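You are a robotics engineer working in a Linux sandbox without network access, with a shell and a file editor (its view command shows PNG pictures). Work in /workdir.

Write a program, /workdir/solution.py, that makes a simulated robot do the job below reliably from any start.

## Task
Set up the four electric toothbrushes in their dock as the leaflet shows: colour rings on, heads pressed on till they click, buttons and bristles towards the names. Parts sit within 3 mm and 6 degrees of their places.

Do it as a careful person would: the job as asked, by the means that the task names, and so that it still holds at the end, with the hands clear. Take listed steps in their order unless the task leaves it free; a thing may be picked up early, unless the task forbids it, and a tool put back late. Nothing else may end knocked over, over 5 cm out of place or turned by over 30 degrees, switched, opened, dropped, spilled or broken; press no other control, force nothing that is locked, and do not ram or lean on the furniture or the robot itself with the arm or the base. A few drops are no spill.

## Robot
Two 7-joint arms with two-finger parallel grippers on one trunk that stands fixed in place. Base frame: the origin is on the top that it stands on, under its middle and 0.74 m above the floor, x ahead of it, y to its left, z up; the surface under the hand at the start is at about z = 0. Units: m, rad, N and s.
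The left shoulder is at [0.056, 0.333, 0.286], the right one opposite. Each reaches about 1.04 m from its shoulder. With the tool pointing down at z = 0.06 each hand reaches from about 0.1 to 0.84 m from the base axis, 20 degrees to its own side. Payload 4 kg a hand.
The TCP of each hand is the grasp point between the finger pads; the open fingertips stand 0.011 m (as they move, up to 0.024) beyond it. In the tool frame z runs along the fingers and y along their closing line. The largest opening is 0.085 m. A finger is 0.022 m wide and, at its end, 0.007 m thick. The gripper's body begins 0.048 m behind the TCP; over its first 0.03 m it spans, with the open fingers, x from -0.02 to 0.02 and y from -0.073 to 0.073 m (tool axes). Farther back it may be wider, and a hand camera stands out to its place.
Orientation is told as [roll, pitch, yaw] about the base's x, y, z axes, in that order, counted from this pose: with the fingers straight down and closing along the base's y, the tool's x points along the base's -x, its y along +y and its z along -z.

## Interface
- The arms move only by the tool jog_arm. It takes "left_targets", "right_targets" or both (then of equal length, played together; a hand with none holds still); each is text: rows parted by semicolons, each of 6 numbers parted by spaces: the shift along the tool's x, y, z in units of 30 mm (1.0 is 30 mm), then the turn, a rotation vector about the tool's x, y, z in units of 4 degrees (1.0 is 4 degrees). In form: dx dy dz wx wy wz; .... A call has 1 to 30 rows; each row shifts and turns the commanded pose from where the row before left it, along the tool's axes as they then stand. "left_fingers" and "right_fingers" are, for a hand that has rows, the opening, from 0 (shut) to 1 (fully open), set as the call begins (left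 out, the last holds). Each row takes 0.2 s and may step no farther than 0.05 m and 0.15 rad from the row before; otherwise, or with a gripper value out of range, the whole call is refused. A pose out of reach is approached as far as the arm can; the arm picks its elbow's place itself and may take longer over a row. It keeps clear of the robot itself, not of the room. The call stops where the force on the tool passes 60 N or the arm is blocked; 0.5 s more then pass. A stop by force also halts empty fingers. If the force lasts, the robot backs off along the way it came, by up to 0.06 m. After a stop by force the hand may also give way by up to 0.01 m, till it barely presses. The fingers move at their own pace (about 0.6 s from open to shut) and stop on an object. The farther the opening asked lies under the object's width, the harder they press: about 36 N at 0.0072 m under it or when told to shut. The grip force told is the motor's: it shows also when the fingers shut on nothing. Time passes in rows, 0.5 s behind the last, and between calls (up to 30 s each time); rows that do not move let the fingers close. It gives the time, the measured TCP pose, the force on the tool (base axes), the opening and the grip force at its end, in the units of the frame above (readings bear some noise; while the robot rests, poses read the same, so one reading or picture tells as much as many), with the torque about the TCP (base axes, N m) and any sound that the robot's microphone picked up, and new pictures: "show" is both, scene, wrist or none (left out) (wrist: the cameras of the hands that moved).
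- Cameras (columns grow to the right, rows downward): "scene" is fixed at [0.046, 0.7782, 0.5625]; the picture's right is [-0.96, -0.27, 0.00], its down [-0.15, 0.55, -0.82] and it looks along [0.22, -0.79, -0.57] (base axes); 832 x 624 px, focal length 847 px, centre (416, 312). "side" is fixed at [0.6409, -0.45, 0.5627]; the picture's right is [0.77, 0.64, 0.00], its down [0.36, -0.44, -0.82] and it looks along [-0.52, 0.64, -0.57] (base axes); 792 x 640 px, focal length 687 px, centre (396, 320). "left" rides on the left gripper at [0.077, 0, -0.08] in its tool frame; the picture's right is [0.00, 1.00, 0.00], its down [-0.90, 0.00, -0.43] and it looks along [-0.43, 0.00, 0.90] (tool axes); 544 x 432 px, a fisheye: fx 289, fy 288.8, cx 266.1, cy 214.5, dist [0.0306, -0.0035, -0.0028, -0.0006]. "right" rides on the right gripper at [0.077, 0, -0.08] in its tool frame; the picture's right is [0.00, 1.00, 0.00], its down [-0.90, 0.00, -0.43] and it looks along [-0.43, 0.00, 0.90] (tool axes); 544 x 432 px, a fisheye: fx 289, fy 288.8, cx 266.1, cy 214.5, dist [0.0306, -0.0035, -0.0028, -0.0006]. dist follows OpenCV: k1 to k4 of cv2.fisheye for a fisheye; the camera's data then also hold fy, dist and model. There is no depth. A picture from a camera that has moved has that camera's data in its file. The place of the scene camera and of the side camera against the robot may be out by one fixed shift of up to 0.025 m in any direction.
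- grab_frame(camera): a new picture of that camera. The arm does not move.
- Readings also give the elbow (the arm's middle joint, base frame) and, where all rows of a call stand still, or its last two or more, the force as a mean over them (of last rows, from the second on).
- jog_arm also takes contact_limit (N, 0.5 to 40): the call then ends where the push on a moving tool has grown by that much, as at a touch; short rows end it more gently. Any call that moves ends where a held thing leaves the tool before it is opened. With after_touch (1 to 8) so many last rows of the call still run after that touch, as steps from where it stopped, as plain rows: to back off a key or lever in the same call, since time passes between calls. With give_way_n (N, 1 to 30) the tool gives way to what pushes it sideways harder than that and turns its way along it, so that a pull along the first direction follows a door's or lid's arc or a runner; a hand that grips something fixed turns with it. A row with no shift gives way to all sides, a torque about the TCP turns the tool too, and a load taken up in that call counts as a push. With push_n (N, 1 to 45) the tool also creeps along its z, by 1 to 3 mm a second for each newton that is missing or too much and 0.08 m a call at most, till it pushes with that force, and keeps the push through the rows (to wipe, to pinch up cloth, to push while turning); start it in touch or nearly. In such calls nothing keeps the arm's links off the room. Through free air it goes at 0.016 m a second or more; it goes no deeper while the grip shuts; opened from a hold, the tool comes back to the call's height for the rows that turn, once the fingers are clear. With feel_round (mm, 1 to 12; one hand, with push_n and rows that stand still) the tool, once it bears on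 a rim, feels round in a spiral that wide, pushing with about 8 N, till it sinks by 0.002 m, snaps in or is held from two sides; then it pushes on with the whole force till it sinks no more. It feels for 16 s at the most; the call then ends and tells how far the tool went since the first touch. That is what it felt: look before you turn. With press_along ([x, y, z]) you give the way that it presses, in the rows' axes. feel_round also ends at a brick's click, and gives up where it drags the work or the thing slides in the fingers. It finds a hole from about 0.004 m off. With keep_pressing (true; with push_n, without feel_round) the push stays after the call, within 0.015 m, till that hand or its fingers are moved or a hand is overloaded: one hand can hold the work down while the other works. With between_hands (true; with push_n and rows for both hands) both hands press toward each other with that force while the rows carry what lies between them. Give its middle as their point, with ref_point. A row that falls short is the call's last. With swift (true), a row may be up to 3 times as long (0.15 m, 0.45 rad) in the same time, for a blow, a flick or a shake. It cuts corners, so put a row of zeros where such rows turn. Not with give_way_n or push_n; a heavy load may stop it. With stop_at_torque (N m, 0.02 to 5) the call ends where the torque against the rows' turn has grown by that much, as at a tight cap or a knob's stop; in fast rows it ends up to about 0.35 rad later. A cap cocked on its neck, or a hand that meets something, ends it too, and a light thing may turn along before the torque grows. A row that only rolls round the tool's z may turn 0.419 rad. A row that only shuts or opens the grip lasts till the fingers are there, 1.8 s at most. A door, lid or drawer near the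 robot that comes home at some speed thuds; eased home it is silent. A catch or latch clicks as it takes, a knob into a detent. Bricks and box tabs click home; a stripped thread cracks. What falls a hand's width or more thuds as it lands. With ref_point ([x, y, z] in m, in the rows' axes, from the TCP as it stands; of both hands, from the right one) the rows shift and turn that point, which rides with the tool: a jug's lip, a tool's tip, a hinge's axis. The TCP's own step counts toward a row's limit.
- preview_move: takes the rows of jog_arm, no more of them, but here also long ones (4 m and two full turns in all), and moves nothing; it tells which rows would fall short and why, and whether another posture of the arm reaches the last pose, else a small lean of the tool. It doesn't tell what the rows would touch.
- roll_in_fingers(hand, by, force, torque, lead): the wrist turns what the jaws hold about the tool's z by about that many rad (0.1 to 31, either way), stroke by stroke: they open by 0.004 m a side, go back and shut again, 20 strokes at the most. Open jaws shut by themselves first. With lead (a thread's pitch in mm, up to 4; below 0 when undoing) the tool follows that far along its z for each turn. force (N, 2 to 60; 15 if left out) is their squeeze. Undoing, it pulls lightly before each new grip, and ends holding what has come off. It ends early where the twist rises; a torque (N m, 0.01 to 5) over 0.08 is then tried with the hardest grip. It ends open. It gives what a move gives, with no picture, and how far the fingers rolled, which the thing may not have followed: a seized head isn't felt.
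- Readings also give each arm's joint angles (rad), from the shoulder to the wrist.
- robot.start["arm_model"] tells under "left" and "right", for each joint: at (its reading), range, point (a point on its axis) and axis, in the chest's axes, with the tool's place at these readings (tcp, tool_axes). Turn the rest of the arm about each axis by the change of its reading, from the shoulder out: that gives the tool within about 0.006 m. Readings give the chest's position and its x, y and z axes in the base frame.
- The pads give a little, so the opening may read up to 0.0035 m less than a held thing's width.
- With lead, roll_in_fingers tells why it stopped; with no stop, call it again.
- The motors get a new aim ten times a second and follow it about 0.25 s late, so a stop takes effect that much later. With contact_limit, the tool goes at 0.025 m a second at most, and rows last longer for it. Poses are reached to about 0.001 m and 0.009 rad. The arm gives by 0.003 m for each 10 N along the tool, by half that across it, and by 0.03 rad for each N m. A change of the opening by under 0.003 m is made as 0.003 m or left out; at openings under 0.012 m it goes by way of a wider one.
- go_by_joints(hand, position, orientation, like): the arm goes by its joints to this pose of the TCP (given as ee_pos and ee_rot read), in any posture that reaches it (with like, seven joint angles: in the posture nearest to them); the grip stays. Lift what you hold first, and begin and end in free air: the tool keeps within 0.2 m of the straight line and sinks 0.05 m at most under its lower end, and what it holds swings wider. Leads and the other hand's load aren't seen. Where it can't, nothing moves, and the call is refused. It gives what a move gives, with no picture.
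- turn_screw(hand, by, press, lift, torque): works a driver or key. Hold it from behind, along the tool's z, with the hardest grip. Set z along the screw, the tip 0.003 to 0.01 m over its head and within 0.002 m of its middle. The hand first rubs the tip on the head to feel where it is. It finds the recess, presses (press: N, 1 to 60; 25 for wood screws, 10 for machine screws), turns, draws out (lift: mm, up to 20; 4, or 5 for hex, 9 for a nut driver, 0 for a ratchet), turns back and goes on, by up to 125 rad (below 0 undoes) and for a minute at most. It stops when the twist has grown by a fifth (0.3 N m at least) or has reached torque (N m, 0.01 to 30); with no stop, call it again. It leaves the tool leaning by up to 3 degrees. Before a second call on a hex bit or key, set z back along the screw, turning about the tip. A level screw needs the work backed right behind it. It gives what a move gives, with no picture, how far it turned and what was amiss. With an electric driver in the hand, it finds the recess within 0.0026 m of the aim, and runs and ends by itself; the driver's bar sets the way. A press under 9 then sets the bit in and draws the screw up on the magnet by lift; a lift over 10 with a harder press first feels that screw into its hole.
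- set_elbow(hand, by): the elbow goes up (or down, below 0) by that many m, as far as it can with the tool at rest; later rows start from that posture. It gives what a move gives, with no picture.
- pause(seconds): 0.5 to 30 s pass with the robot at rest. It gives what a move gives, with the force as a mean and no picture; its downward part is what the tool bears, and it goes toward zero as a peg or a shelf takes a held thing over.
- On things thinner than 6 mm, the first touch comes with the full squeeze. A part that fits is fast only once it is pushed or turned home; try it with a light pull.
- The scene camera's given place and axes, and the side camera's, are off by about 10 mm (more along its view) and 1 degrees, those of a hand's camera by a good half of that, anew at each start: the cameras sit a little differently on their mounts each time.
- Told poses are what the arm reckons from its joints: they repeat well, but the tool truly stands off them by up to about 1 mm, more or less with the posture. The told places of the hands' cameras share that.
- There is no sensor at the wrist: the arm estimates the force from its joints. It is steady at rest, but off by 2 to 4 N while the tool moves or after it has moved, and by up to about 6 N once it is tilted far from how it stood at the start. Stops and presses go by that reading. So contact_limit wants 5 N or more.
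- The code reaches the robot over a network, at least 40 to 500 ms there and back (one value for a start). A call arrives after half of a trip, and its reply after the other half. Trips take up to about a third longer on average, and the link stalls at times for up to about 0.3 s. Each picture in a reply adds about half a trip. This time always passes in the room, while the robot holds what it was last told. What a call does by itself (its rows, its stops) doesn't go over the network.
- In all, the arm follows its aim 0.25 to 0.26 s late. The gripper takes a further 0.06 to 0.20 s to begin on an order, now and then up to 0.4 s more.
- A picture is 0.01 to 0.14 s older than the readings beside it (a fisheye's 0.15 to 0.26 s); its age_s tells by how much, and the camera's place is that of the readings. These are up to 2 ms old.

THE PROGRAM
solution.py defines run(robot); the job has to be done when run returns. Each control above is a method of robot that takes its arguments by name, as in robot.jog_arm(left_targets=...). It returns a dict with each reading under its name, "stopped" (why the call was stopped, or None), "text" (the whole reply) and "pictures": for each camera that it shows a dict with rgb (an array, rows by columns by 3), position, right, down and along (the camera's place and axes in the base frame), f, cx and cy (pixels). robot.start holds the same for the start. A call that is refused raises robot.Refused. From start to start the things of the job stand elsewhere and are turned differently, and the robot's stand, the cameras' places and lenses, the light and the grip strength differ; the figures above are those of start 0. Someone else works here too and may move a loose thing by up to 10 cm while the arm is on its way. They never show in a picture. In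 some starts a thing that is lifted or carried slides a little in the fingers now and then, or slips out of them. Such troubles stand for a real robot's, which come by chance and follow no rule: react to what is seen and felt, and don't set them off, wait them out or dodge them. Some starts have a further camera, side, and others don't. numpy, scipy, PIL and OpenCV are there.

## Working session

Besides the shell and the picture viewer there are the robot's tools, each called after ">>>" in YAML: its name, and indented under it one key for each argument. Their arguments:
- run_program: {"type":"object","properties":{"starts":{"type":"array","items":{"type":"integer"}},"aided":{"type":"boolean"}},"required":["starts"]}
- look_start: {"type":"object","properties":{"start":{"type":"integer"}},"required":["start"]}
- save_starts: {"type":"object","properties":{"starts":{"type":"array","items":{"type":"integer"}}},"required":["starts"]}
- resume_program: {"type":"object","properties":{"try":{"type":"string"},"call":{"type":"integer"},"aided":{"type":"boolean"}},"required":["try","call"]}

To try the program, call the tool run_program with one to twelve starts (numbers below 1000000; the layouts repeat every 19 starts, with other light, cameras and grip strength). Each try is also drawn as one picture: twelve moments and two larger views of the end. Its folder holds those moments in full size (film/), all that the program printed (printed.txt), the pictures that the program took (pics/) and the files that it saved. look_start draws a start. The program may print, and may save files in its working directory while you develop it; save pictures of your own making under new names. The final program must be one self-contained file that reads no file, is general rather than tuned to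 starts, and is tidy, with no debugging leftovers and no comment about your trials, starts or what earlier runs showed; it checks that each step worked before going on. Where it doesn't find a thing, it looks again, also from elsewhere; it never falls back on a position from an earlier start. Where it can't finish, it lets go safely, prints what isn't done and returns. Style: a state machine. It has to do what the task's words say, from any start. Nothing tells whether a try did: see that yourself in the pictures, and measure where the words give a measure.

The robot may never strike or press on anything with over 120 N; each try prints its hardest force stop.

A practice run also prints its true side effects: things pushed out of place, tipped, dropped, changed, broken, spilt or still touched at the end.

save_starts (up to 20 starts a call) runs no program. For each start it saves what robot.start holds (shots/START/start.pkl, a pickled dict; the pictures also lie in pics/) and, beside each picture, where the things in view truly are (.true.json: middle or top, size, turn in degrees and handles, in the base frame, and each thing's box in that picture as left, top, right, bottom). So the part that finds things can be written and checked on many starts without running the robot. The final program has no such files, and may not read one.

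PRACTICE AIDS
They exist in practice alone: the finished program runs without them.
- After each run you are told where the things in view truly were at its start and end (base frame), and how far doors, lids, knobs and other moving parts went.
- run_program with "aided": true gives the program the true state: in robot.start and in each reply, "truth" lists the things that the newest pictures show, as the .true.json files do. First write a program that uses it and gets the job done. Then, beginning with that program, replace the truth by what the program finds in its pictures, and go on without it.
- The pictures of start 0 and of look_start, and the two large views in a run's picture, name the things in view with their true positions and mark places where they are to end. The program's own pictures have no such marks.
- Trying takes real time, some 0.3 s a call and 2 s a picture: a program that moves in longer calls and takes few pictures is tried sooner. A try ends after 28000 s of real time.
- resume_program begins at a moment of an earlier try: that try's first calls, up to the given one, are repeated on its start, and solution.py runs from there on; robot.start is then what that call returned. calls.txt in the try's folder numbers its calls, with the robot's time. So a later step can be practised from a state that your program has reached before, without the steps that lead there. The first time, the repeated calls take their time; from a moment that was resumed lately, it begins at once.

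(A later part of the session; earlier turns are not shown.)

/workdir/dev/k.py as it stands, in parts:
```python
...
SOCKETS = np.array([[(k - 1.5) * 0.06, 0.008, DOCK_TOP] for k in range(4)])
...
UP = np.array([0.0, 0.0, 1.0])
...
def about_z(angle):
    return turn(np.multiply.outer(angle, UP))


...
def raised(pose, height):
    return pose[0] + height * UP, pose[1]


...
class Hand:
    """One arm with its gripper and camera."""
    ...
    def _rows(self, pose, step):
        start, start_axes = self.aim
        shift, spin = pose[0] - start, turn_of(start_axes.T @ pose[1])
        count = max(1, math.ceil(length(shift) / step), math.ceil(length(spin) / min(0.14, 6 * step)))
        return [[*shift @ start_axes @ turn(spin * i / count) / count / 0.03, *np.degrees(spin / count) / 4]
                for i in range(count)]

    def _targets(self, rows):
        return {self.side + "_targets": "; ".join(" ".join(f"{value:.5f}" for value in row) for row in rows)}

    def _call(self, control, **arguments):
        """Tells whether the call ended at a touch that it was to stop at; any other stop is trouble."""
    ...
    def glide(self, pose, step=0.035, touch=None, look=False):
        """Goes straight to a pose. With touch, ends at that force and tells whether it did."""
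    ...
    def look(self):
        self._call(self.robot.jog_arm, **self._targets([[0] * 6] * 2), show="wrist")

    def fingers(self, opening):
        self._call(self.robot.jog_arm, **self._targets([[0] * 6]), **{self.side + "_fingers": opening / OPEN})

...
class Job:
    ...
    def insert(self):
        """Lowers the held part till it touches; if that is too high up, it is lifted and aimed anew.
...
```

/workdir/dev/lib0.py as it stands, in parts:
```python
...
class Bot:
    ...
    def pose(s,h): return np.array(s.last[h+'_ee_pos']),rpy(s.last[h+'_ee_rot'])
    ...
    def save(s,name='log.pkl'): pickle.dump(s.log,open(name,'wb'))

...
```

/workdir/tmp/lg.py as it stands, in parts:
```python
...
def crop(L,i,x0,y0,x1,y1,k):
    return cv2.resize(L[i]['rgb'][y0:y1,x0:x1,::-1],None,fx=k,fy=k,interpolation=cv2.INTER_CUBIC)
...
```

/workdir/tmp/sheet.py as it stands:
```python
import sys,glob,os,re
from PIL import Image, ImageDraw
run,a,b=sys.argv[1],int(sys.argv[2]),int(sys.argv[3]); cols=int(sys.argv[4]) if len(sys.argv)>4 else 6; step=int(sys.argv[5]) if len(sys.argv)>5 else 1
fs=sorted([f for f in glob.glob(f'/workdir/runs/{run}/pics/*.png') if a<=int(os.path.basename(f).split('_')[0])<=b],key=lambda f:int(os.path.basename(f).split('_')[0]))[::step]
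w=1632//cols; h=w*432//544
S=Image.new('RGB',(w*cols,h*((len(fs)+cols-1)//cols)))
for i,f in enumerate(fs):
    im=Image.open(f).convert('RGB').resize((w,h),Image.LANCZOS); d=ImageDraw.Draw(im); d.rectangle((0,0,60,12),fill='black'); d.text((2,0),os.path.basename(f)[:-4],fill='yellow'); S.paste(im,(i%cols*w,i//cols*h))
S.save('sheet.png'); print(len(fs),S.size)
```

View /workdir/tmp/sheet.png

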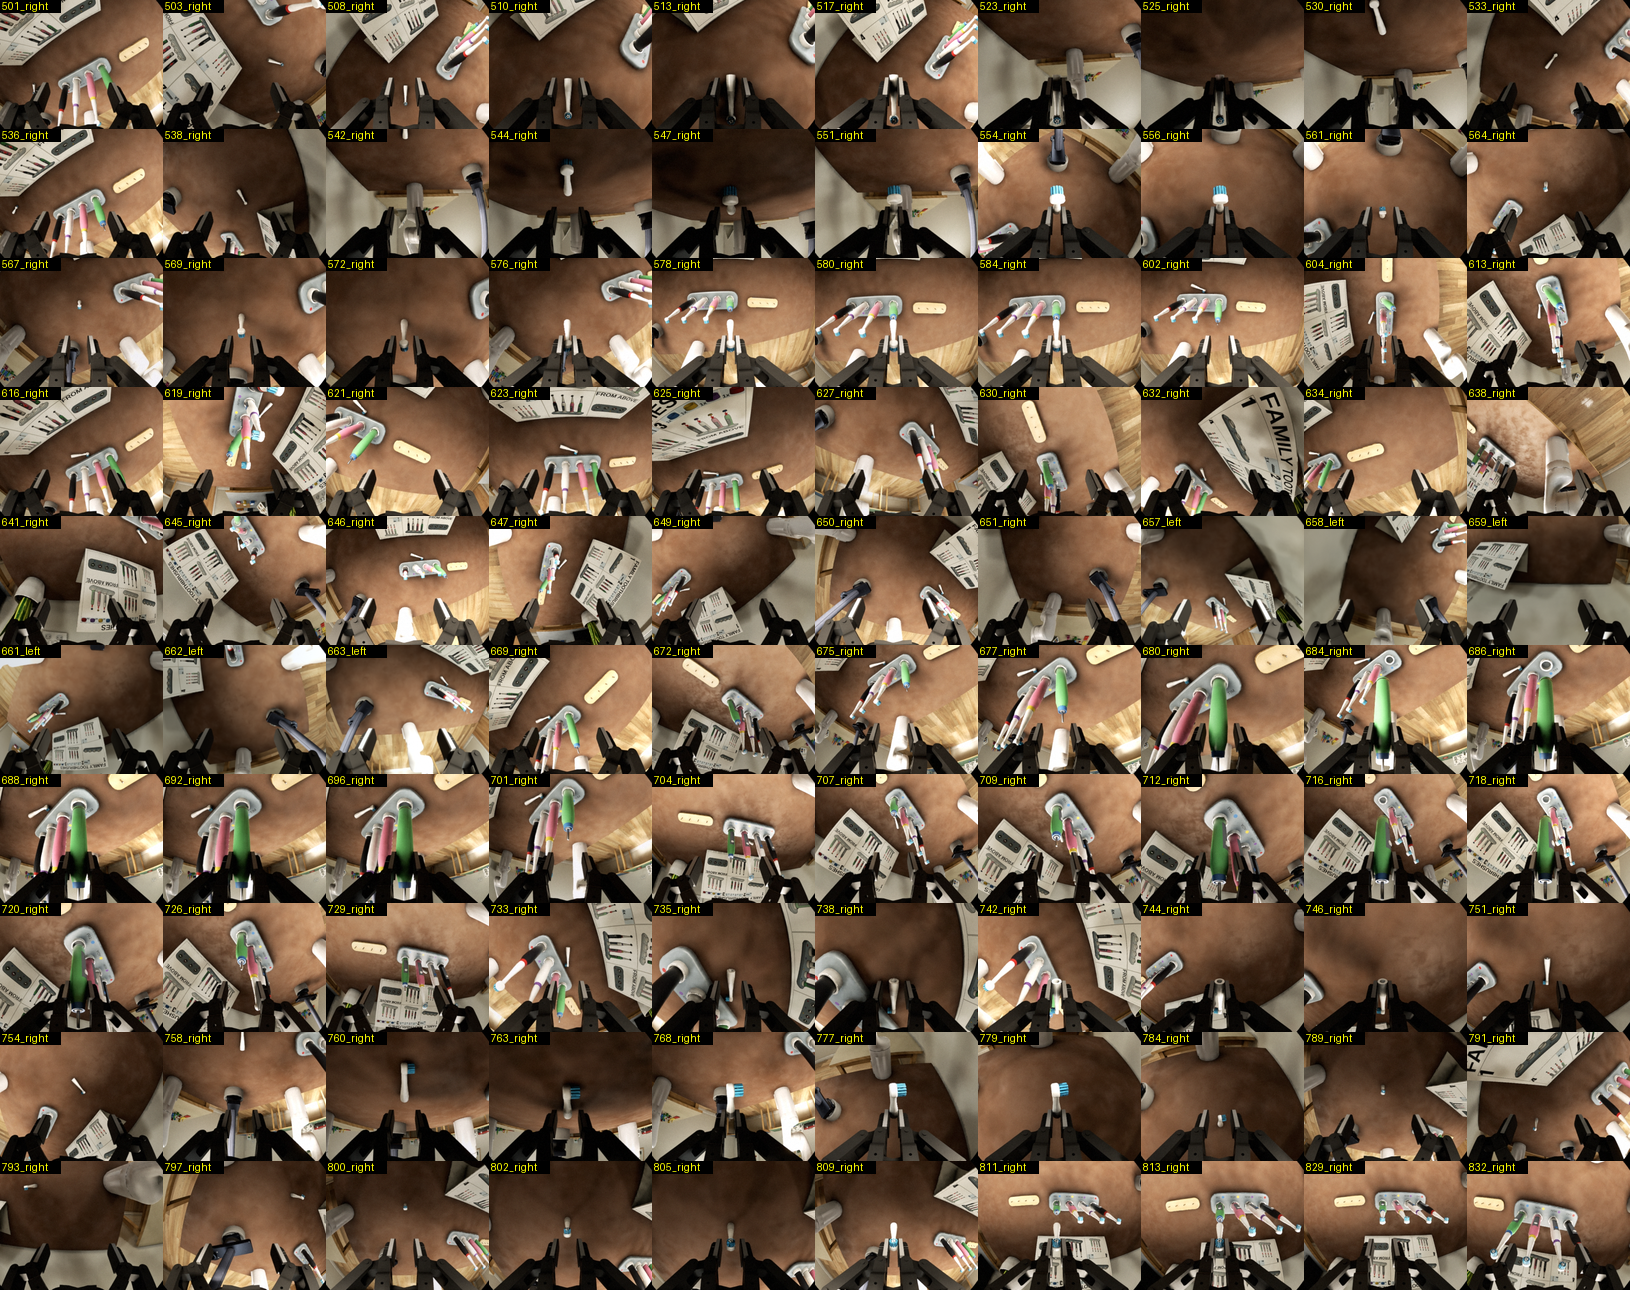

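```bash
cd /workdir/tmp; python sheet.py 053_start1040 340 500 9; cp sheet.png s1.png; python - <<'E'
from PIL import Image
S=Image.new('RGB',(1632,864))
for i,n in enumerate((569,572,576,578,580,584)):
    im=Image.open(f'/workdir/runs/053_start1040/pics/{n}_right.png').convert('RGB').crop((146,130,386,350)).resize((544,432+66),Image.LANCZOS).crop((0,0,544,432))
    S.paste(im,(i%3*544,i//3*432))
S.save('s2.png')
E
sed -n 535,565p ../runs/053_start1040/calls.txt | tr '\n' ';'
```

```text
43 (1629, 715)
535 1223.9 s jog_arm;536 1225.4 s jog_arm;537 1227.0 s jog_arm;538 1228.5 s jog_arm;539 1230.1 s jog_arm;540 1231.7 s jog_arm;541 1233.2 s jog_arm;542 1234.8 s jog_arm;543 1236.3 s jog_arm;544 1237.9 s jog_arm;545 1238.7 s jog_arm;546 1239.6 s jog_arm;547 1240.8 s jog_arm;548 1242.5 s jog_arm;549 1248.4 s go_by_joints;550 1249.3 s jog_arm;551 1250.9 s jog_arm;552 1251.9 s jog_arm;553 1255.4 s jog_arm;554 1256.6 s jog_arm;555 1257.7 s jog_arm;556 1259.3 s jog_arm;557 1261.5 s go_by_joints;558 1262.8 s jog_arm;559 1263.8 s jog_arm;560 1268.8 s go_by_joints;561 1271.1 s go_by_joints;562 1272.0 s jog_arm;563 1286.4 s go_by_joints;564 1287.3 s jog_arm;565 1291.5 s go_by_joints;
```

View /workdir/tmp/s1.png

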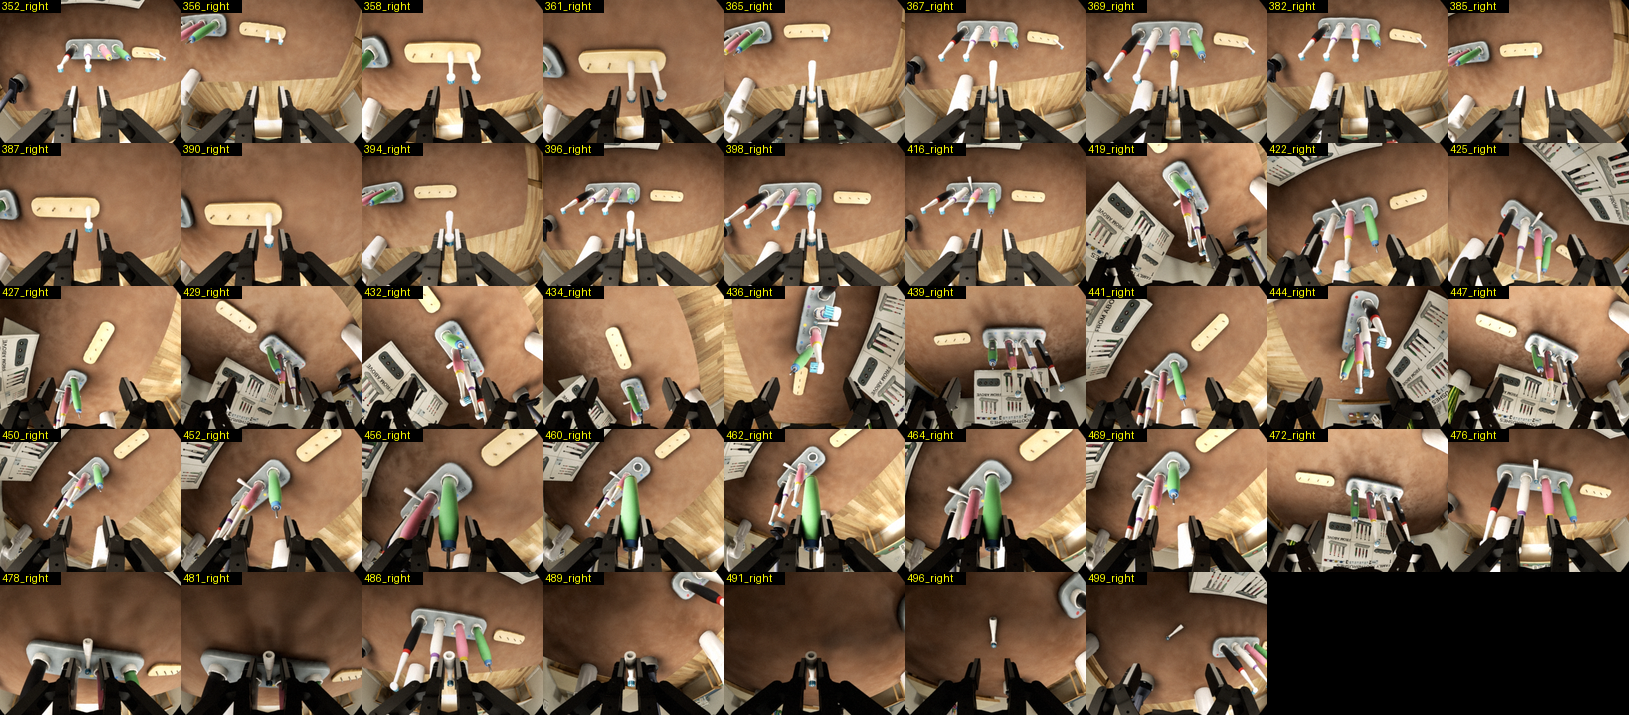

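View /workdir/tmp/s2.png

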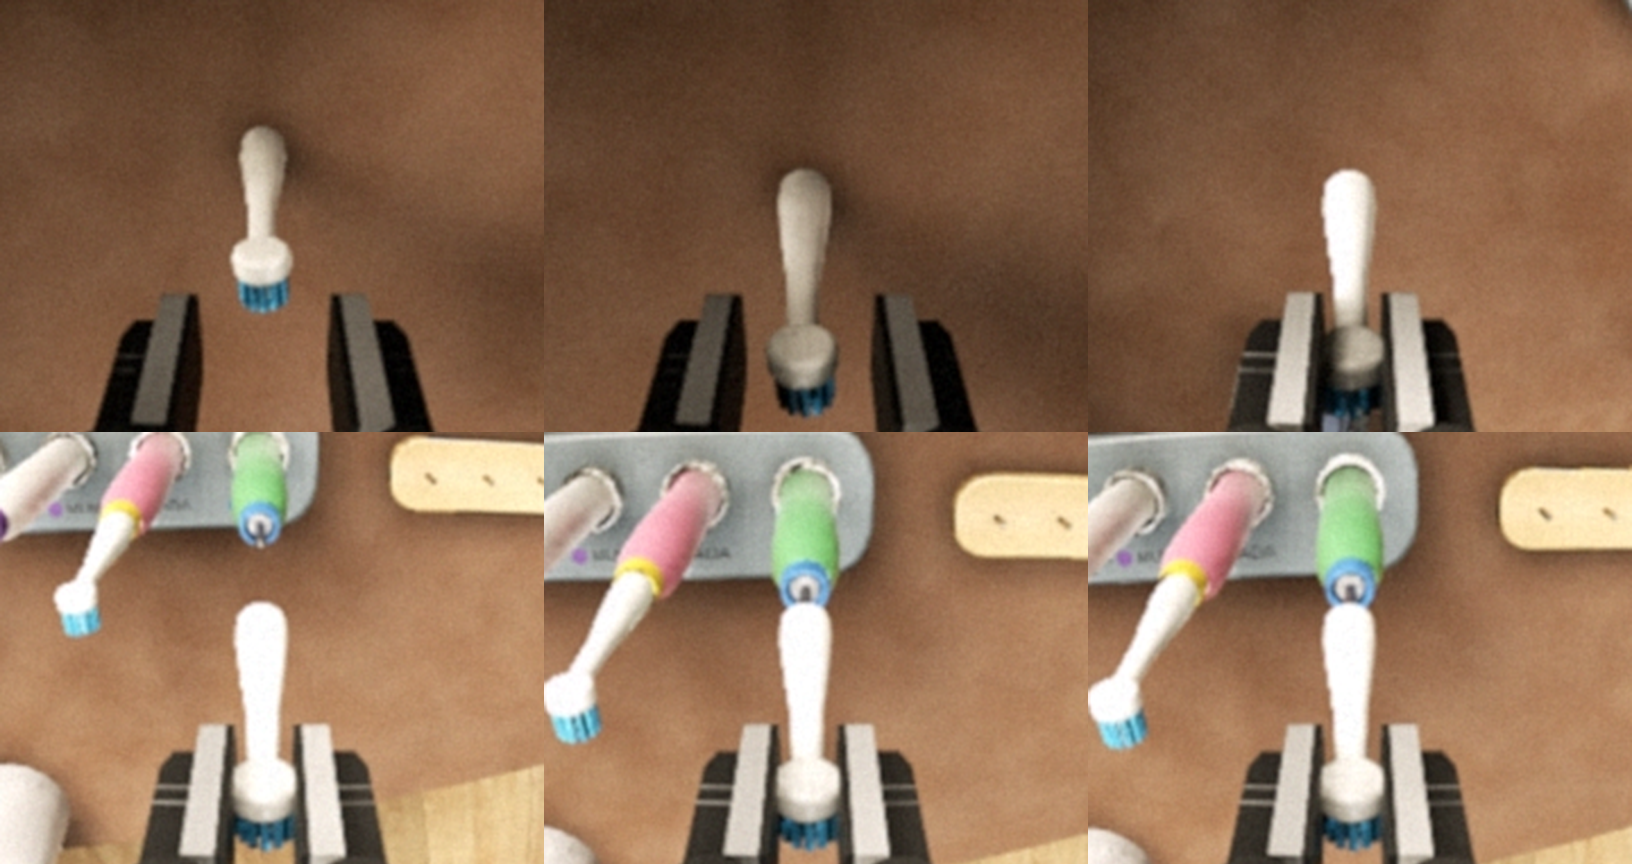

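```bash
cd /workdir/tmp; awk '{printf "%s:%.1f:%s ", $1, $2-p, substr($4,1,1); p=$2}' ../runs/053_start1040/calls.txt | tr ' ' '\n' | sed -n 345,395p | tr '\n' ' '; echo; cat ../runs/053_start1040/pics/398_right.json; echo; cat ../dev/harness.py | head -60; sed -n 1,243p ../src/e_fit.py
```

```text
345:0.9:j 346:2.1:j 347:1.0:j 348:1.0:j 349:1.0:j 350:1.4:j 351:2.1:j 352:2.2:g 353:0.9:j 354:0.5:p 355:1.6:j 356:1.2:j 357:2.2:j 358:1.6:j 359:1.5:j 360:1.6:j 361:1.5:j 362:1.6:j 363:1.5:j 364:1.6:j 365:1.6:j 366:1.6:j 367:1.5:j 368:1.6:j 369:0.7:j 370:1.0:j 371:1.1:j 372:1.8:j 373:7.3:g 374:1.2:j 375:0.9:j 376:6.3:g 377:3.6:g 378:1.0:j 379:7.4:g 380:1.0:j 381:11.9:g 382:0.9:j 383:14.0:g 384:0.9:j 385:12.5:g 386:1.0:j 387:13.8:g 388:1.0:j 389:23.4:g 390:0.9:j 391:18.7:g 392:1.0:j 393:12.2:g 394:1.0:j 395:4.9:g 
{"position": [0.506, -0.3005, 0.3684], "right": [0.552, -0.8339, 0.0003], "down": [-0.7521, -0.4977, 0.4321], "along": [-0.3602, -0.2387, -0.9018], "f": 289.0, "cx": 266.1, "cy": 214.5, "fy": 288.8, "dist": [0.0306, -0.0035, -0.0028, -0.0006], "model": "fisheye", "age_s": 0.228}
import pickle, time, copy
class Tap:
    """Logs calls and replies (dev only)."""
    def __init__(s,robot):
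        s._r=robot; s.start=robot.start; s.Refused=robot.Refused; s.truth=robot.start.get('truth'); s._f=open('tap.pkl','wb'); s.n=0; s.spent={}
        s._put('start',{},robot.start)
    def _put(s,name,kw,o):
        if isinstance(o,dict):
            o=dict(o); o['pictures']={c:{k:v for k,v in p.items() if k!='rgb'} for c,p in o.get('pictures',{}).items()}
        pickle.dump((s.n,name,kw,o),s._f); s._f.flush()
    def __getattr__(s,name):
        def f(**kw):
            s.n+=1; t=time.time()
            try: o=getattr(s._r,name)(**kw)
            except s._r.Refused as e: s._put(name,kw,str(e)); raise
            k=name+('+pic' if o.get('pictures') else ''); a=s.spent.setdefault(k,[0,0]); a[0]+=1; a[1]=round(a[1]+time.time()-t,1)
            if o.get('pictures') and 'truth' in o: s.truth=o['truth']
            s._put(name,kw,o); return o
        return f


# ---------------------------------------------------------------- fitting shapes to edges
#
# An outline is a table with one row per edge point, in the thing's own frame: the point, the direction
# across the edge as seen from the eye, and the shade (1: darker outside, -1: brighter outside, 0: either).

def crease(eye, points, along, outward, shade):
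    """The outline of an edge that is fixed on the thing."""
    across = unit(np.cross(along, points - eye))
    across *= np.sign((across * outward).sum(-1))[:, None]
    return np.column_stack([points, across, np.full(len(points), shade)])


def rim(eye, middle, radius, shade=0, count=32, facing=UP):
    """The edge round a cylinder's end, as far as the cylinder itself does not hide it."""
    spokes = circle(count) @ frame_along(facing).T
    points = middle + radius * spokes
    seen = (((eye - points) * spokes).sum(-1) > 0) | ((eye - middle) @ facing > 0)
    return crease(eye, points, np.cross(facing, spokes), spokes, shade)[seen]


def line(eye, start, end, outward, shade=0, count=20):
    return crease(eye, np.linspace(start, end, count), np.subtract(end, start), outward, shade)


def flanks(eye, profile, heights, shade=0):
    """The silhouette of a turned body whose profile is given as rows of height and radius."""
    levels, radii = np.transpose(profile)
    radius = np.interp(heights, levels, radii)
    slope = (np.interp(heights + 0.001, levels, radii) - np.interp(heights - 0.001, levels, radii)) / 0.002
    cosine = (radius + slope * (eye[2] - heights)) / max(length(eye[:2]), 1e-6)
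    seen = np.abs(cosine) < 0.97
    angle = math.atan2(eye[1], eye[0]) + np.outer([1, -1], np.arccos(cosine[seen])).ravel()
    radius, slope, heights = (np.tile(values[seen], 2) for values in (radius, slope, heights))
    across = unit(np.column_stack([np.cos(angle), np.sin(angle), -slope]))
    shades = np.full(len(angle), shade)
    return np.column_stack([radius * np.cos(angle), radius * np.sin(angle), heights, across, shades])


class Edges:
    """The edges that one picture shows near a thing's outline."""

    def __init__(self, view, outline, pose, reach, cover):
        position, axes = pose
        table = outline((view.place - position) @ axes)
        points, across = position + table[:, :3] @ axes.T, table[:, 3:6] @ axes.T
        pixels = view.project(points)
        seen = view.shows(pixels, 4)
        if outline is not finger_outline:
            seen &= ~view.gripper.hides(view.place, points + 0.001 * across)
        if cover:
            seen &= ~cover.hides(view.place, points)
        points, across, pixels, shade = points[seen], across[seen], pixels[seen], table[seen, 6]
        normal = (view.project(points + 1e-4 * across) - pixels) / 1e-4
        self.view, self.points, self.pixels, self.normal = view, points, pixels, unit(normal)
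        self.gain = across * length(normal)[:, None]
        self.offset, self.strength = self._search(shade, reach)
        self.found = self.strength > 0.45

    def _search(self, shade, reach):
        steps = np.arange(-reach - 1, reach + 1.01, 0.25)
        colours = self.view.sample(self.view.light, self.pixels[:, None] + self.normal[:, None] * steps[:, None])
        fall = colours[:, :-4] - colours[:, 4:]
        strength = np.where(shade[:, None] == 0, length(fall), shade[:, None] * fall.sum(-1) / math.sqrt(3))
        left, middle, right, steps = strength[:, :-2], strength[:, 1:-1], strength[:, 2:], steps[3:-3]
        brightness = colours[:, 3:-3].mean(-1) + 0.004
        peaks = np.where((middle >= left) & (middle > right), middle, 0) * 7 / brightness ** 0.75
        best = (np.sqrt(np.abs(peaks)) * np.sign(peaks) * np.exp(-0.5 * (steps / reach) ** 2)).argmax(1)
        left, middle, right, peak = (values[np.arange(len(best)), best] for values in (left, middle, right, peaks))
        return steps[best] + 0.125 * (left - right) / np.minimum(left - 2 * middle + right, -1e-6), peak

    def weights(self):
        """How much each point's edge counts; points that crowd on one pixel count as one."""
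        crowd = (length(self.pixels[:, None] - self.pixels) < 1).sum(1)
        return np.sqrt(np.maximum(self.strength, 0)) / crowd

    def pose_columns(self, pivot, frame):
        """How the outline moves in the picture as the thing shifts and turns along the frame's axes."""
        return np.column_stack([self.gain @ frame, np.cross(self.points - pivot, self.gain) @ frame])


def solve(columns, offsets, spread, gone, scale):
    """The robust least squares step, under a prior of that spread from which the estimate has gone so far."""
    step = np.zeros(len(spread))
    for width in (4 * scale, 2 * scale, scale, scale, scale):
        weight = 1 / (1 + ((offsets - columns @ step) / width) ** 2) ** 2
        information = columns.T @ (columns * weight[:, None]) + np.diag(spread ** -2.0)
        step = np.linalg.solve(information, columns.T @ (weight * offsets) - gone / spread ** 2)
    return step, information


class Fit:
    """A thing's pose, refined on the edges in some pictures.

    spread tells how far the first guess may be off: shifts and turns along the frame's axes, about the pivot.
    """

    def __init__(self, outline, pose, views, spread, reach=4.0, cover=None, frame=np.eye(3), pivot=None):
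        position, axes = pose
        pivot = position if pivot is None else pivot
        gone = np.zeros(6)
        self.pose = pose
        for reach in np.geomspace(reach, 1.5, 5):
            edges = [Edges(view, outline, self.pose, reach, cover) for view in views]
            found = np.concatenate([e.found for e in edges])
            columns = np.concatenate([e.pose_columns(pivot + frame @ gone[:3], frame) for e in edges])
            offsets = np.concatenate([e.offset for e in edges])
            step, information = solve(columns[found], offsets[found], np.array(spread), gone, 0.4 * reach)
            gone += step
            spin = turn(frame @ gone[3:])
            self.pose = pivot + frame @ gone[:3] + spin @ (position - pivot), spin @ axes
        self.agrees = found & (np.abs(offsets - columns @ step) < 0.8)
        self.count = int(self.agrees.sum())
        self.strength = np.concatenate([e.weights() for e in edges])[self.agrees].sum()
        self.shown = len(found)
        self.support = self.count / max(self.shown, 1)
        self.doubt = np.sqrt(np.diag(np.linalg.inv(information)))
        self.edges, self.change = edges, gone


def sight_fingers(views):
    """Finds how a camera is shifted on its hand, from where its pictures show the open fingertips."""
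    view = copy.copy(views[0])
    view.light = np.median([each.light for each in views], 0)
    tips, axes = compose(view.tool, (OPEN_TIP, np.eye(3)))
    guesses = grid(*[np.linspace(-0.018, 0.018, 7)] * 3)
    fits = [Fit(finger_outline, (view.tool[0] + axes @ guess, axes), [view], (0.008,) * 3 + (0.012,) * 3, 9, None,
                axes, tips + axes @ guess) for guess in guesses]
    best = np.argmax([fit.strength for fit in fits])
    view.hand.mount = view.hand.mount[0] - guesses[best] - fits[best].change[:3], view.hand.mount[1]


def calibrate(views, outline, pose, reach):
    """Finds how the cameras are turned about the fingertips, and the pose of a thing that they show on the table."""
    hands = list({view.hand.side: view.hand for view in views}.values())
    spread = np.array([0.02, 0.02, 0.0005, 0.001, 0.001, 0.1] + [0.012] * 3 * len(hands))
    for reach in np.geomspace(reach, 1.5, 7):
        columns, offsets = [], []
        for view in views:
            edges = Edges(view, outline, pose, reach, None)
            mount = -edges.pose_columns(*compose(view.tool, (OPEN_TIP, np.eye(3))))[:, 3:]
            block = [edges.pose_columns(pose[0], np.eye(3))] + [mount * (hand is view.hand) for hand in hands]
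            columns.append(np.hstack(block)[edges.found])
            offsets.append(edges.offset[edges.found])
        gone = np.concatenate([[0, 0, pose[0][2], *turn_of(pose[1] @ about_z(-yaw_of(pose[1])))[:2], 0]]
                              + [turn_of(hand.mount[1]) for hand in hands])
        step, _ = solve(np.concatenate(columns) / 3, np.concatenate(offsets) / 3, spread, gone, 0.4 * reach / 3)
        pose = pose[0] + step[:3], turn(step[3:6]) @ pose[1]
        for hand, change in zip(hands, step[6:].reshape(-1, 3)):
            hand.mount = hand.mount[0], turn(change) @ hand.mount[1]
    return pose


def finger_outline(eye):
    """The end and the far side of each open finger's pad."""
    corners = [np.array([-0.0114, side * 0.043, 0.0105]) for side in (1, -1)]
    ends = [line(eye, corner + (0.004, 0, 0), corner + (0.017, 0, 0), UP, -1, 10) for corner in corners]
    sides = [line(eye, corner - 0.005 * UP, corner - 0.02 * UP, (-1, 0, 0), -1, 10) for corner in corners]
    return np.concatenate(ends + sides)


def dock_outline(eye):
    parts = [rim(eye, dot, 0.0047, count=12) for dot in DOTS]
    for top in SOCKETS + UP * (RIM_TOP - DOCK_TOP):
        parts += [rim(eye, top, 0.0186, 1), rim(eye, top, 0.0142, -1)]
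    return np.concatenate(parts)


def slab_outline(eye, half, corner, height, shade=1):
    """The silhouette of a flat block with rounded corners."""
    spokes = np.concatenate([circle(24), np.repeat(circle(4), 14, 0)]).round(9)
    slide = np.where(spokes == 0, np.append(np.zeros(24), np.tile(np.linspace(-1, 1, 14), 4))[:, None], np.sign(spokes))
    points = slide * [half[0] - corner, half[1] - corner, 0] + corner * spokes
    points[:, 2] = np.where(((eye - points) * spokes).sum(-1) > 0, 0.3 * height, 0.9 * height)
    return crease(eye, points, np.cross(UP, spokes), spokes, shade)


def dock_body_outline(eye):
    return slab_outline(eye, DOCK_HALF, 0.027, DOCK_TOP)


def handle_outline(eye):
    return np.concatenate([flanks(eye, HANDLE_PROFILE, np.arange(0.006, 0.137, 0.004)),
                           flanks(eye, ((0, 0.002), (1, 0.002)), np.linspace(0.155, 0.167, 6)),
                           rim(eye, UP * 0.001, 0.0133, facing=-UP),
                           rim(eye, UP * SHOULDER, 0.009, count=24),
                           rim(eye, UP * NECK_TOP, 0.0046, count=12)])


def panel_outline(eye):
    """The edges of the grey panel and the button on a handle's front."""
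    spokes = apply(about_z(np.linspace(-PANEL_ANGLE, PANEL_ANGLE, 8)), FRONT)
    around = np.cross(UP, spokes)
    heights = np.linspace(PANEL_FOOT + 0.004, PANEL_TOP - 0.004, 14)
    edges = [crease(eye, 0.0136 * spokes[i] + np.outer(heights, UP), UP, around[i], 0) for i in (0, -1)]
    edges += [crease(eye, 0.0136 * spokes[1:-1] + UP * z, around[1:-1], UP, 0) for z in (PANEL_FOOT, PANEL_TOP)]
    table = np.concatenate(edges + [rim(eye, BUTTON, BUTTON_RADIUS, count=10, facing=FRONT)])
    sight = eye - table[:, :3]
    ahead = (unit(table[:, :2]) * sight[:, :2]).sum(1)
    return table[(ahead > 0.2 * length(sight)) & (ahead > np.sqrt(0.7 * length(sight)) * length(sight[:, :2]))]


def ring_outline(eye):
    """A ring's silhouette and the edge of its hole; from near by, the edges that its bright top has as well."""
    spokes = circle(28)
    near = spokes @ eye > RING_OUTER

    def edge(radius, height, where, shade=0):
        return crease(eye, radius * spokes + height * UP, np.cross(UP, spokes), spokes, shade)[where]

    edges = [edge(RING_OUTER, RING_HEIGHT, ~near), edge(RING_INNER, RING_HEIGHT, near), edge(RING_OUTER, 0, near),
             edge(RING_INNER, RING_HEIGHT, ~near, -1),
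             flanks(eye, ((0, RING_OUTER), (1, RING_OUTER)), np.linspace(0.002, 0.006, 3))]
    if length(eye) < 0.16:
        through = length(RING_INNER * spokes[:, :2] + eye[:2] * RING_HEIGHT / eye[2]) < RING_INNER - 0.001
        edges += [edge(RING_OUTER, RING_HEIGHT, spokes @ eye > 0.6 * length(eye[:2]), 1), edge(RING_INNER, 0, through)]
    return np.concatenate(edges)


def head_outline(eye):
    """The stem, and the disc with its tuft of bristles, which may hide some of the stem."""
    disc, axes = UP * DISC_AT, frame_along(FRONT)
    stem = np.concatenate([flanks(eye, HEAD_PROFILE, np.arange(0.002, 0.056, 0.003)),
                           rim(eye, UP * 0.0005, 0.007, facing=-UP)])
    stem = stem[from_segment(disc + 0.004 * FRONT, stem[:, :3], eye) > DISC_RADIUS]
    sides = flanks((eye - disc) @ axes, TUFT_PROFILE, np.array([-0.0005, 0.001, 0.0025, 0.0055, 0.007, 0.0085, 0.01]))
    return np.concatenate([stem, np.column_stack([disc + sides[:, :3] @ axes.T, sides[:, 3:6] @ axes.T, sides[:, 6]]),
                           rim(eye, disc - 0.003 * FRONT, 0.0062, count=20, facing=-FRONT),
                           rim(eye, disc + 0.0035 * FRONT, DISC_RADIUS, count=20, facing=FRONT),
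                           rim(eye, disc + 0.011 * FRONT, 0.006, count=20, facing=FRONT)])


def holder_outline(eye):
    return slab_outline(eye, HOLDER_HALF, 0.018, HOLDER_TOP)


def leaflet_outline(eye):
    """The leaflet's frame lies in the middle of its lower edge."""
    slope = np.array([0, LEAFLET_DEPTH, LEAFLET_TOP])
    corner = np.array([LEAFLET_HALF, 0, 0.002])
    sides = [line(eye, corner * (side, 1, 1), corner * (side, 1, 1) + 0.5 * slope, (side, 0, 0), 1) for side in (1, -1)]
    return np.concatenate(sides + [line(eye, corner * (-1, 1, 1), corner, FRONT, 1, count=40)])
```

```bash
cd /workdir; cat > solution.py <<'E'
import sys
sys.path.insert(0,'/workdir/dev')
import numpy as np, k
from k import *
def show(tag,o,h):
    T=[t for t in o.get('truth',[]) if 'green' in t['name'] or 'dock' in t['name'] or ('head' in t['name'] and abs(t['centre'][1]-h.pose[0][1])<0.02)]
    print(tag,(h.pose[0]*1000).round(1),h.force,round(h.opening*1000,1),[(t['name'][:7],np.round(np.array(t['centre'])*1000,1).tolist(),t['yaw'],t.get('tilt')) for t in T])
def run(robot):
    last=[None]
    class R:
        start=robot.start; Refused=robot.Refused
        def jog_arm(s,**kw): last[0]=robot.jog_arm(**kw); return last[0]
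    st=dict(robot.start)
    if 'arm_model' not in st: print('no arm model')
    h=Hand(R(),'right'); h.look(); show('above',last[0],h)
    h.glide(raised(h.aim,-0.004),step=0.005)
    print(h.glide(raised(h.aim,-0.045),step=0.0025,touch=7),last[0]['text'][:200]); h.look(); show('touch',last[0],h)
    for i in range(10):
        h.glide(raised(h.aim,-0.002),step=0.001); h.aim=h.aim; h.look(); show(i,last[0],h)
E
```

```text
(no output)
```

>>> resume_program:
  try: "053_start1040"
  call: 355
  aided: true

```text
start 1040: the program ran to its end; ended at 741 s after 24 calls; force stops 0; side effects: tb head4 is still touched; picture: runs/054_start1040/film.png
truly, at the start (base frame, m): toothbrush dock middle [0.385, -0.272, 0.017], turned -57.0 degrees; black toothbrush handle middle [0.096, -0.209, 0.085], turned 2.0 degrees; red brush ring middle [0.247, -0.288, 0.004], turned -66.0 degrees; white toothbrush handle middle [0.259, -0.116, 0.085], turned -35.0 degrees; purple brush ring middle [0.357, -0.61, 0.004], turned 80.0 degrees; pink toothbrush handle middle [0.167, -0.324, 0.085], turned -3.0 degrees; yellow brush ring middle [0.644, -0.382, 0.004], turned 154.0 degrees; green toothbrush handle middle [0.165, -0.182, 0.085], turned -67.0 degrees; blue brush ring middle [0.297, -0.375, 0.004], turned 79.0 degrees; fresh brush head middle [0.485, -0.448, 0.05], turned -57.0 degrees; fresh brush head middle [0.507, -0.481, 0.05], turned -57.0 degrees; fresh brush head middle [0.529, -0.515, 0.05], turned -57.0 degrees; fresh brush head middle [0.551, -0.548, 0.05], turned -57.0 degrees; leaflet middle [0.633, -0.101, 0.133], turned -58.0 degrees; brush head holder middle [0.52, -0.497, 0.014], turned -57.0 degrees
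truly, at the end (base frame, m): toothbrush dock middle [0.385, -0.272, 0.017], turned -57.0 degrees; black toothbrush handle middle [0.344, -0.191, 0.105], turned -57.0 degrees; red brush ring middle [0.344, -0.191, 0.164], turned -48.0 degrees; white toothbrush handle middle [0.376, -0.242, 0.105], turned -58.0 degrees; purple brush ring middle [0.377, -0.242, 0.164], turned 128.0 degrees; pink toothbrush handle middle [0.409, -0.293, 0.105], turned -58.0 degrees; yellow brush ring middle [0.409, -0.293, 0.164], turned 173.0 degrees; green toothbrush handle middle [0.442, -0.343, 0.105], turned -57.0 degrees; blue brush ring middle [0.443, -0.342, 0.164], turned 38.0 degrees; fresh brush head middle [0.343, -0.193, 0.207], turned -56.0 degrees; fresh brush head middle [0.375, -0.243, 0.207], turned -56.0 degrees; fresh brush head middle [0.407, -0.294, 0.213], turned -53.0 degrees; fresh brush head middle [0.443, -0.344, 0.211], turned -56.0 degrees; brush head holder middle [0.52, -0.497, 0.014], turned -57.0 degrees; leaflet middle [0.633, -0.101, 0.133], turned -58.0 degrees
above [ 441.5 -342.6  288.6] [0.65 0.12 0.51] 13.3 [('toothbr', [385.0, -272.0, 17.0], -57.0, 0), ('green t', [440.0, -343.0, 105.0], -57.0, 0), ('fresh b', [440.0, -344.0, 242.0], -55.0, 1)]
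True t: 718.1
left_ee_pos: [0.1988, 0.2855, 0.9786]
left_ee_rot: [0.07, 1.541, 2.909]
left_force: [-2.1, 1.1, 0.3]
left_torque: [0.28, -0.2, -0.24]
left_width: 0.0303
left_grasp_force: 0.1
left_joint angle
touch [ 442.5 -342.4  265.4] [0.67 0.26 0.62] 13.3 [('toothbr', [385.0, -272.0, 17.0], -57.0, 0), ('green t', [442.0, -343.0, 105.0], -57.0, 0), ('fresh b', [441.0, -344.0, 219.0], -55.0, 1)]
0 [ 442.2 -342.7  265.4] [0.24 0.52 3.51] 13.3 [('toothbr', [385.0, -272.0, 17.0], -57.0, 0), ('green t', [441.0, -343.0, 105.0], -57.0, 0), ('fresh b', [441.0, -344.0, 219.0], -55.0, 1)]
1 [ 442.  -342.6  264.3] [-0.34  0.23  7.22] 13.3 [('toothbr', [385.0, -272.0, 17.0], -57.0, 0), ('green t', [442.0, -343.0, 105.0], -57.0, 0), ('fresh b', [441.0, -344.0, 218.0], -55.0, 1)]
2 [ 442.2 -342.8  262.8] [-0.08  0.67  6.81] 13.3 [('toothbr', [385.0, -272.0, 17.0], -57.0, 0), ('green t', [442.0, -343.0, 105.0], -57.0, 0), ('fresh b', [441.0, -344.0, 216.0], -55.0, 1)]
3 [ 442.2 -342.8  260.6] [0.75 0.67 6.68] 13.3 [('toothbr', [385.0, -272.0, 17.0], -57.0, 0), ('green t', [442.0, -343.0, 105.0], -57.0, 0), ('fresh b', [441.0, -344.0, 214.0], -55.0, 1)]
4 [ 442.9 -342.8  259.8] [ 0.31  0.33 10.  ] 13.3 [('toothbr', [385.0, -272.0, 17.0], -57.0, 0), ('green t', [442.0, -343.0, 105.0], -57.0, 1), ('fresh b', [442.0, -344.0, 213.0], -55.0, 1)]
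5 [ 443.  -342.7  259.5] [ 0.16  0.3  12.21] 13.3 [('toothbr', [385.0, -272.0, 17.0], -57.0, 0), ('green t', [442.0, -343.0, 105.0], -57.0, 1), ('fresh b', [442.0, -344.0, 213.0], -55.0, 1)]
6 [ 443.3 -342.6  258.9] [-0.23  0.48 15.58] 13.3 [('toothbr', [385.0, -272.0, 17.0], -57.0, 0), ('green t', [442.0, -343.0, 105.0], -57.0, 1), ('fresh b', [442.0, -344.0, 212.0], -55.0, 1)]
7 [ 443.8 -343.   258.5] [-0.26  0.77 17.8 ] 13.3 [('toothbr', [385.0, -272.0, 17.0], -57.0, 0), ('green t', [442.0, -343.0, 105.0], -57.0, 1), ('fresh b', [442.0, -344.0, 212.0], -55.0, 1)]
8 [ 444.8 -342.8  257.1] [ 0.03  0.43 19.78] 13.3 [('toothbr', [385.0, -272.0, 17.0], -57.0, 0), ('green t', [442.0, -343.0, 105.0], -57.0, 1), ('fresh b', [443.0, -344.0, 211.0], -55.0, 2)]
9 [ 445.3 -342.9  256.9] [ 0.06  0.24 22.72] 13.3 [('toothbr', [385.0, -272.0, 17.0], -57.0, 0), ('green t', [442.0, -343.0, 105.0], -57.0, 1), ('fresh b', [443.0, -344.0, 211.0], -56.0, 3)]
```

```bash
cd /workdir; cat > solution.py <<'E'
import sys
sys.path.insert(0,'/workdir/dev')
import numpy as np, k
from k import *
def show(tag,o,h):
    T=[t for t in o.get('truth',[]) if 'green' in t['name'] or 'dock' in t['name'] or ('head' in t['name'] and abs(t['centre'][1]-h.pose[0][1])<0.07)]
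    print(tag,(h.pose[0]*1000).round(1),h.force,round(h.opening*1000,1),[(t['name'][:7],np.round(np.array(t['centre'])*1000,1).tolist(),t['yaw'],t.get('tilt')) for t in T])
def run(robot):
    last=[None]
    class R:
        start=robot.start; Refused=robot.Refused
        def jog_arm(s,**kw): last[0]=robot.jog_arm(**kw); return last[0]
    h=Hand(R(),'right'); print(h.pose[0],h.force,h.clicked); h.look(); show('pressed',last[0],h)
    robot.grab_frame(camera='scene')
    h.glide(raised(h.aim,0.0003*h.force[2]),step=0.004); h.look(); show('eased',last[0],h)
    h.fingers(0.026); h.look(); show('open',last[0],h)
    h.glide(raised(h.aim,0.02),step=0.01); h.look(); show('up',last[0],h)
    h.glide(raised(h.aim,0.04),step=0.01); h.look(); show('up',last[0],h)
E
```

```text
(no output)
```

>>> resume_program:
  try: "053_start1040"
  call: 368
  aided: true

```text
start 1040: the program ran to its end; ended at 744 s after 10 calls; force stops 0; side effects: none; picture: runs/055_start1040/film.png
truly, at the start (base frame, m): toothbrush dock middle [0.385, -0.272, 0.017], turned -57.0 degrees; black toothbrush handle middle [0.096, -0.209, 0.085], turned 2.0 degrees; red brush ring middle [0.247, -0.288, 0.004], turned -66.0 degrees; white toothbrush handle middle [0.259, -0.116, 0.085], turned -35.0 degrees; purple brush ring middle [0.357, -0.61, 0.004], turned 80.0 degrees; pink toothbrush handle middle [0.167, -0.324, 0.085], turned -3.0 degrees; yellow brush ring middle [0.644, -0.382, 0.004], turned 154.0 degrees; green toothbrush handle middle [0.165, -0.182, 0.085], turned -67.0 degrees; blue brush ring middle [0.297, -0.375, 0.004], turned 79.0 degrees; fresh brush head middle [0.485, -0.448, 0.05], turned -57.0 degrees; fresh brush head middle [0.507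, -0.481, 0.05], turned -57.0 degrees; fresh brush head middle [0.529, -0.515, 0.05], turned -57.0 degrees; fresh brush head middle [0.551, -0.548, 0.05], turned -57.0 degrees; leaflet middle [0.633, -0.101, 0.133], turned -58.0 degrees; brush head holder middle [0.52, -0.497, 0.014], turned -57.0 degrees
truly, at the end (base frame, m): toothbrush dock middle [0.385, -0.272, 0.017], turned -57.0 degrees; black toothbrush handle middle [0.344, -0.191, 0.105], turned -57.0 degrees; red brush ring middle [0.344, -0.191, 0.164], turned -48.0 degrees; white toothbrush handle middle [0.376, -0.242, 0.105], turned -58.0 degrees; purple brush ring middle [0.377, -0.242, 0.164], turned 128.0 degrees; pink toothbrush handle middle [0.409, -0.293, 0.105], turned -58.0 degrees; yellow brush ring middle [0.409, -0.293, 0.164], turned 173.0 degrees; green toothbrush handle middle [0.424, -0.352, 0.106], turned -59.0 degrees; blue brush ring middle [0.41, -0.358, 0.163], turned 38.0 degrees; fresh brush head middle [0.343, -0.193, 0.207], turned -56.0 degrees; fresh brush head middle [0.375, -0.243, 0.207], turned -56.0 degrees; fresh brush head middle [0.407, -0.294, 0.213], turned -53.0 degrees; fresh brush head middle [0.551, -0.272, 0.007], turned 122.0 degrees; brush head holder middle [0.52, -0.497, 0.014], turned -57.0 degrees; leaflet middle [0.633, -0.101, 0.133], turned -58.0 degrees
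[ 0.4416 -0.3431  0.2532] [1.88 0.76 3.3 ] False
pressed [ 441.9 -342.6  253.3] [1.77 0.69 3.22] 13.3 [('toothbr', [385.0, -272.0, 17.0], -57.0, 0), ('green t', [423.0, -352.0, 106.0], -59.0, 15), ('fresh b', [407.0, -294.0, 213.0], -53.0, 0), ('fresh b', [424.0, -351.0, 216.0], -59.0, 38)]
eased [ 442.  -342.6  253.4] [1.79 0.76 1.27] 13.3 [('toothbr', [385.0, -272.0, 17.0], -57.0, 0), ('green t', [423.0, -352.0, 106.0], -59.0, 14), ('fresh b', [407.0, -294.0, 213.0], -53.0, 0), ('fresh b', [424.0, -351.0, 216.0], -59.0, 38)]
open [ 441.7 -342.8  253.1] [1.07 0.03 0.23] 26.3 [('toothbr', [385.0, -272.0, 17.0], -57.0, 0), ('green t', [424.0, -352.0, 106.0], -59.0, 14), ('fresh b', [407.0, -294.0, 213.0], -53.0, 0)]
up [ 441.5 -342.7  273. ] [ 2.23  0.91 -2.52] 26.3 [('toothbr', [385.0, -272.0, 17.0], -57.0, 0), ('green t', [424.0, -352.0, 106.0], -59.0, 14), ('fresh b', [407.0, -294.0, 213.0], -53.0, 0)]
up [ 441.1 -342.6  312.9] [ 1.85  0.52 -0.31] 26.3 [('toothbr', [385.0, -272.0, 17.0], -57.0, 0), ('green t', [424.0, -352.0, 106.0], -59.0, 14), ('fresh b', [407.0, -294.0, 213.0], -53.0, 0)]
```

```bash
cd /workdir; cp solution.py tmp/diag_press.py; cp dev/solution_047.py solution.py; ls runs | tail -2
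```

```text
054_start1040
055_start1040
```

```bash
cd /workdir; cat > tmp/diag_press.py <<'E'
import sys
sys.path.insert(0,'/workdir/dev')
import numpy as np, k
from k import *
def show(tag,o,h):
    T=[t for t in o.get('truth',[]) if 'green' in t['name'] or 'blue' in t['name'] or ('head' in t['name'] and abs(t['centre'][1]-h.pose[0][1])<0.03)]
    D=about_z(np.radians(-57)); S=np.array([0.385,-0.272,0])+D@SOCKETS[3]*(1,1,0)
    f=lambda p:np.round((np.array(p)-S)@D*1000,1).tolist()
    print(tag,f(h.pose[0]),np.degrees(h.pose[1][:,2]@D)[:2].round(1),(h.force@D).round(1),round(h.opening*1000,1),[(t['name'][:2],f(t['centre']),t.get('tilt')) for t in T],h.clicked)
def run(robot):
    last=[None]
    class R:
        start=robot.start; Refused=robot.Refused
        def jog_arm(s,**kw): last[0]=robot.jog_arm(**kw); return last[0]
    h=Hand(R(),'right'); h.look(); show('above',last[0],h)
    h.glide(raised(h.aim,-0.004),step=0.005)
    h.glide(raised(h.aim,-0.045),step=0.0025,touch=7); show('touch',last[0],h)
    start,unloaded=h.pose[0],h.force[2]
    for i in range(13):
        drift=(h.pose[0]-start)*(1,1,0); goal=h.aim[0]-0.6*drift-0.002*UP,h.aim[1]
        h._call(h.robot.jog_arm,**h._targets(h._rows(goal,0.001)+[[0]*6]*2),show='wrist'); h.aim=goal; show(i,last[0],h)
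        if h.clicked or h.force[2]-unloaded>48: break
E
cp tmp/diag_press.py solution.py
```

```text
(no output)
```

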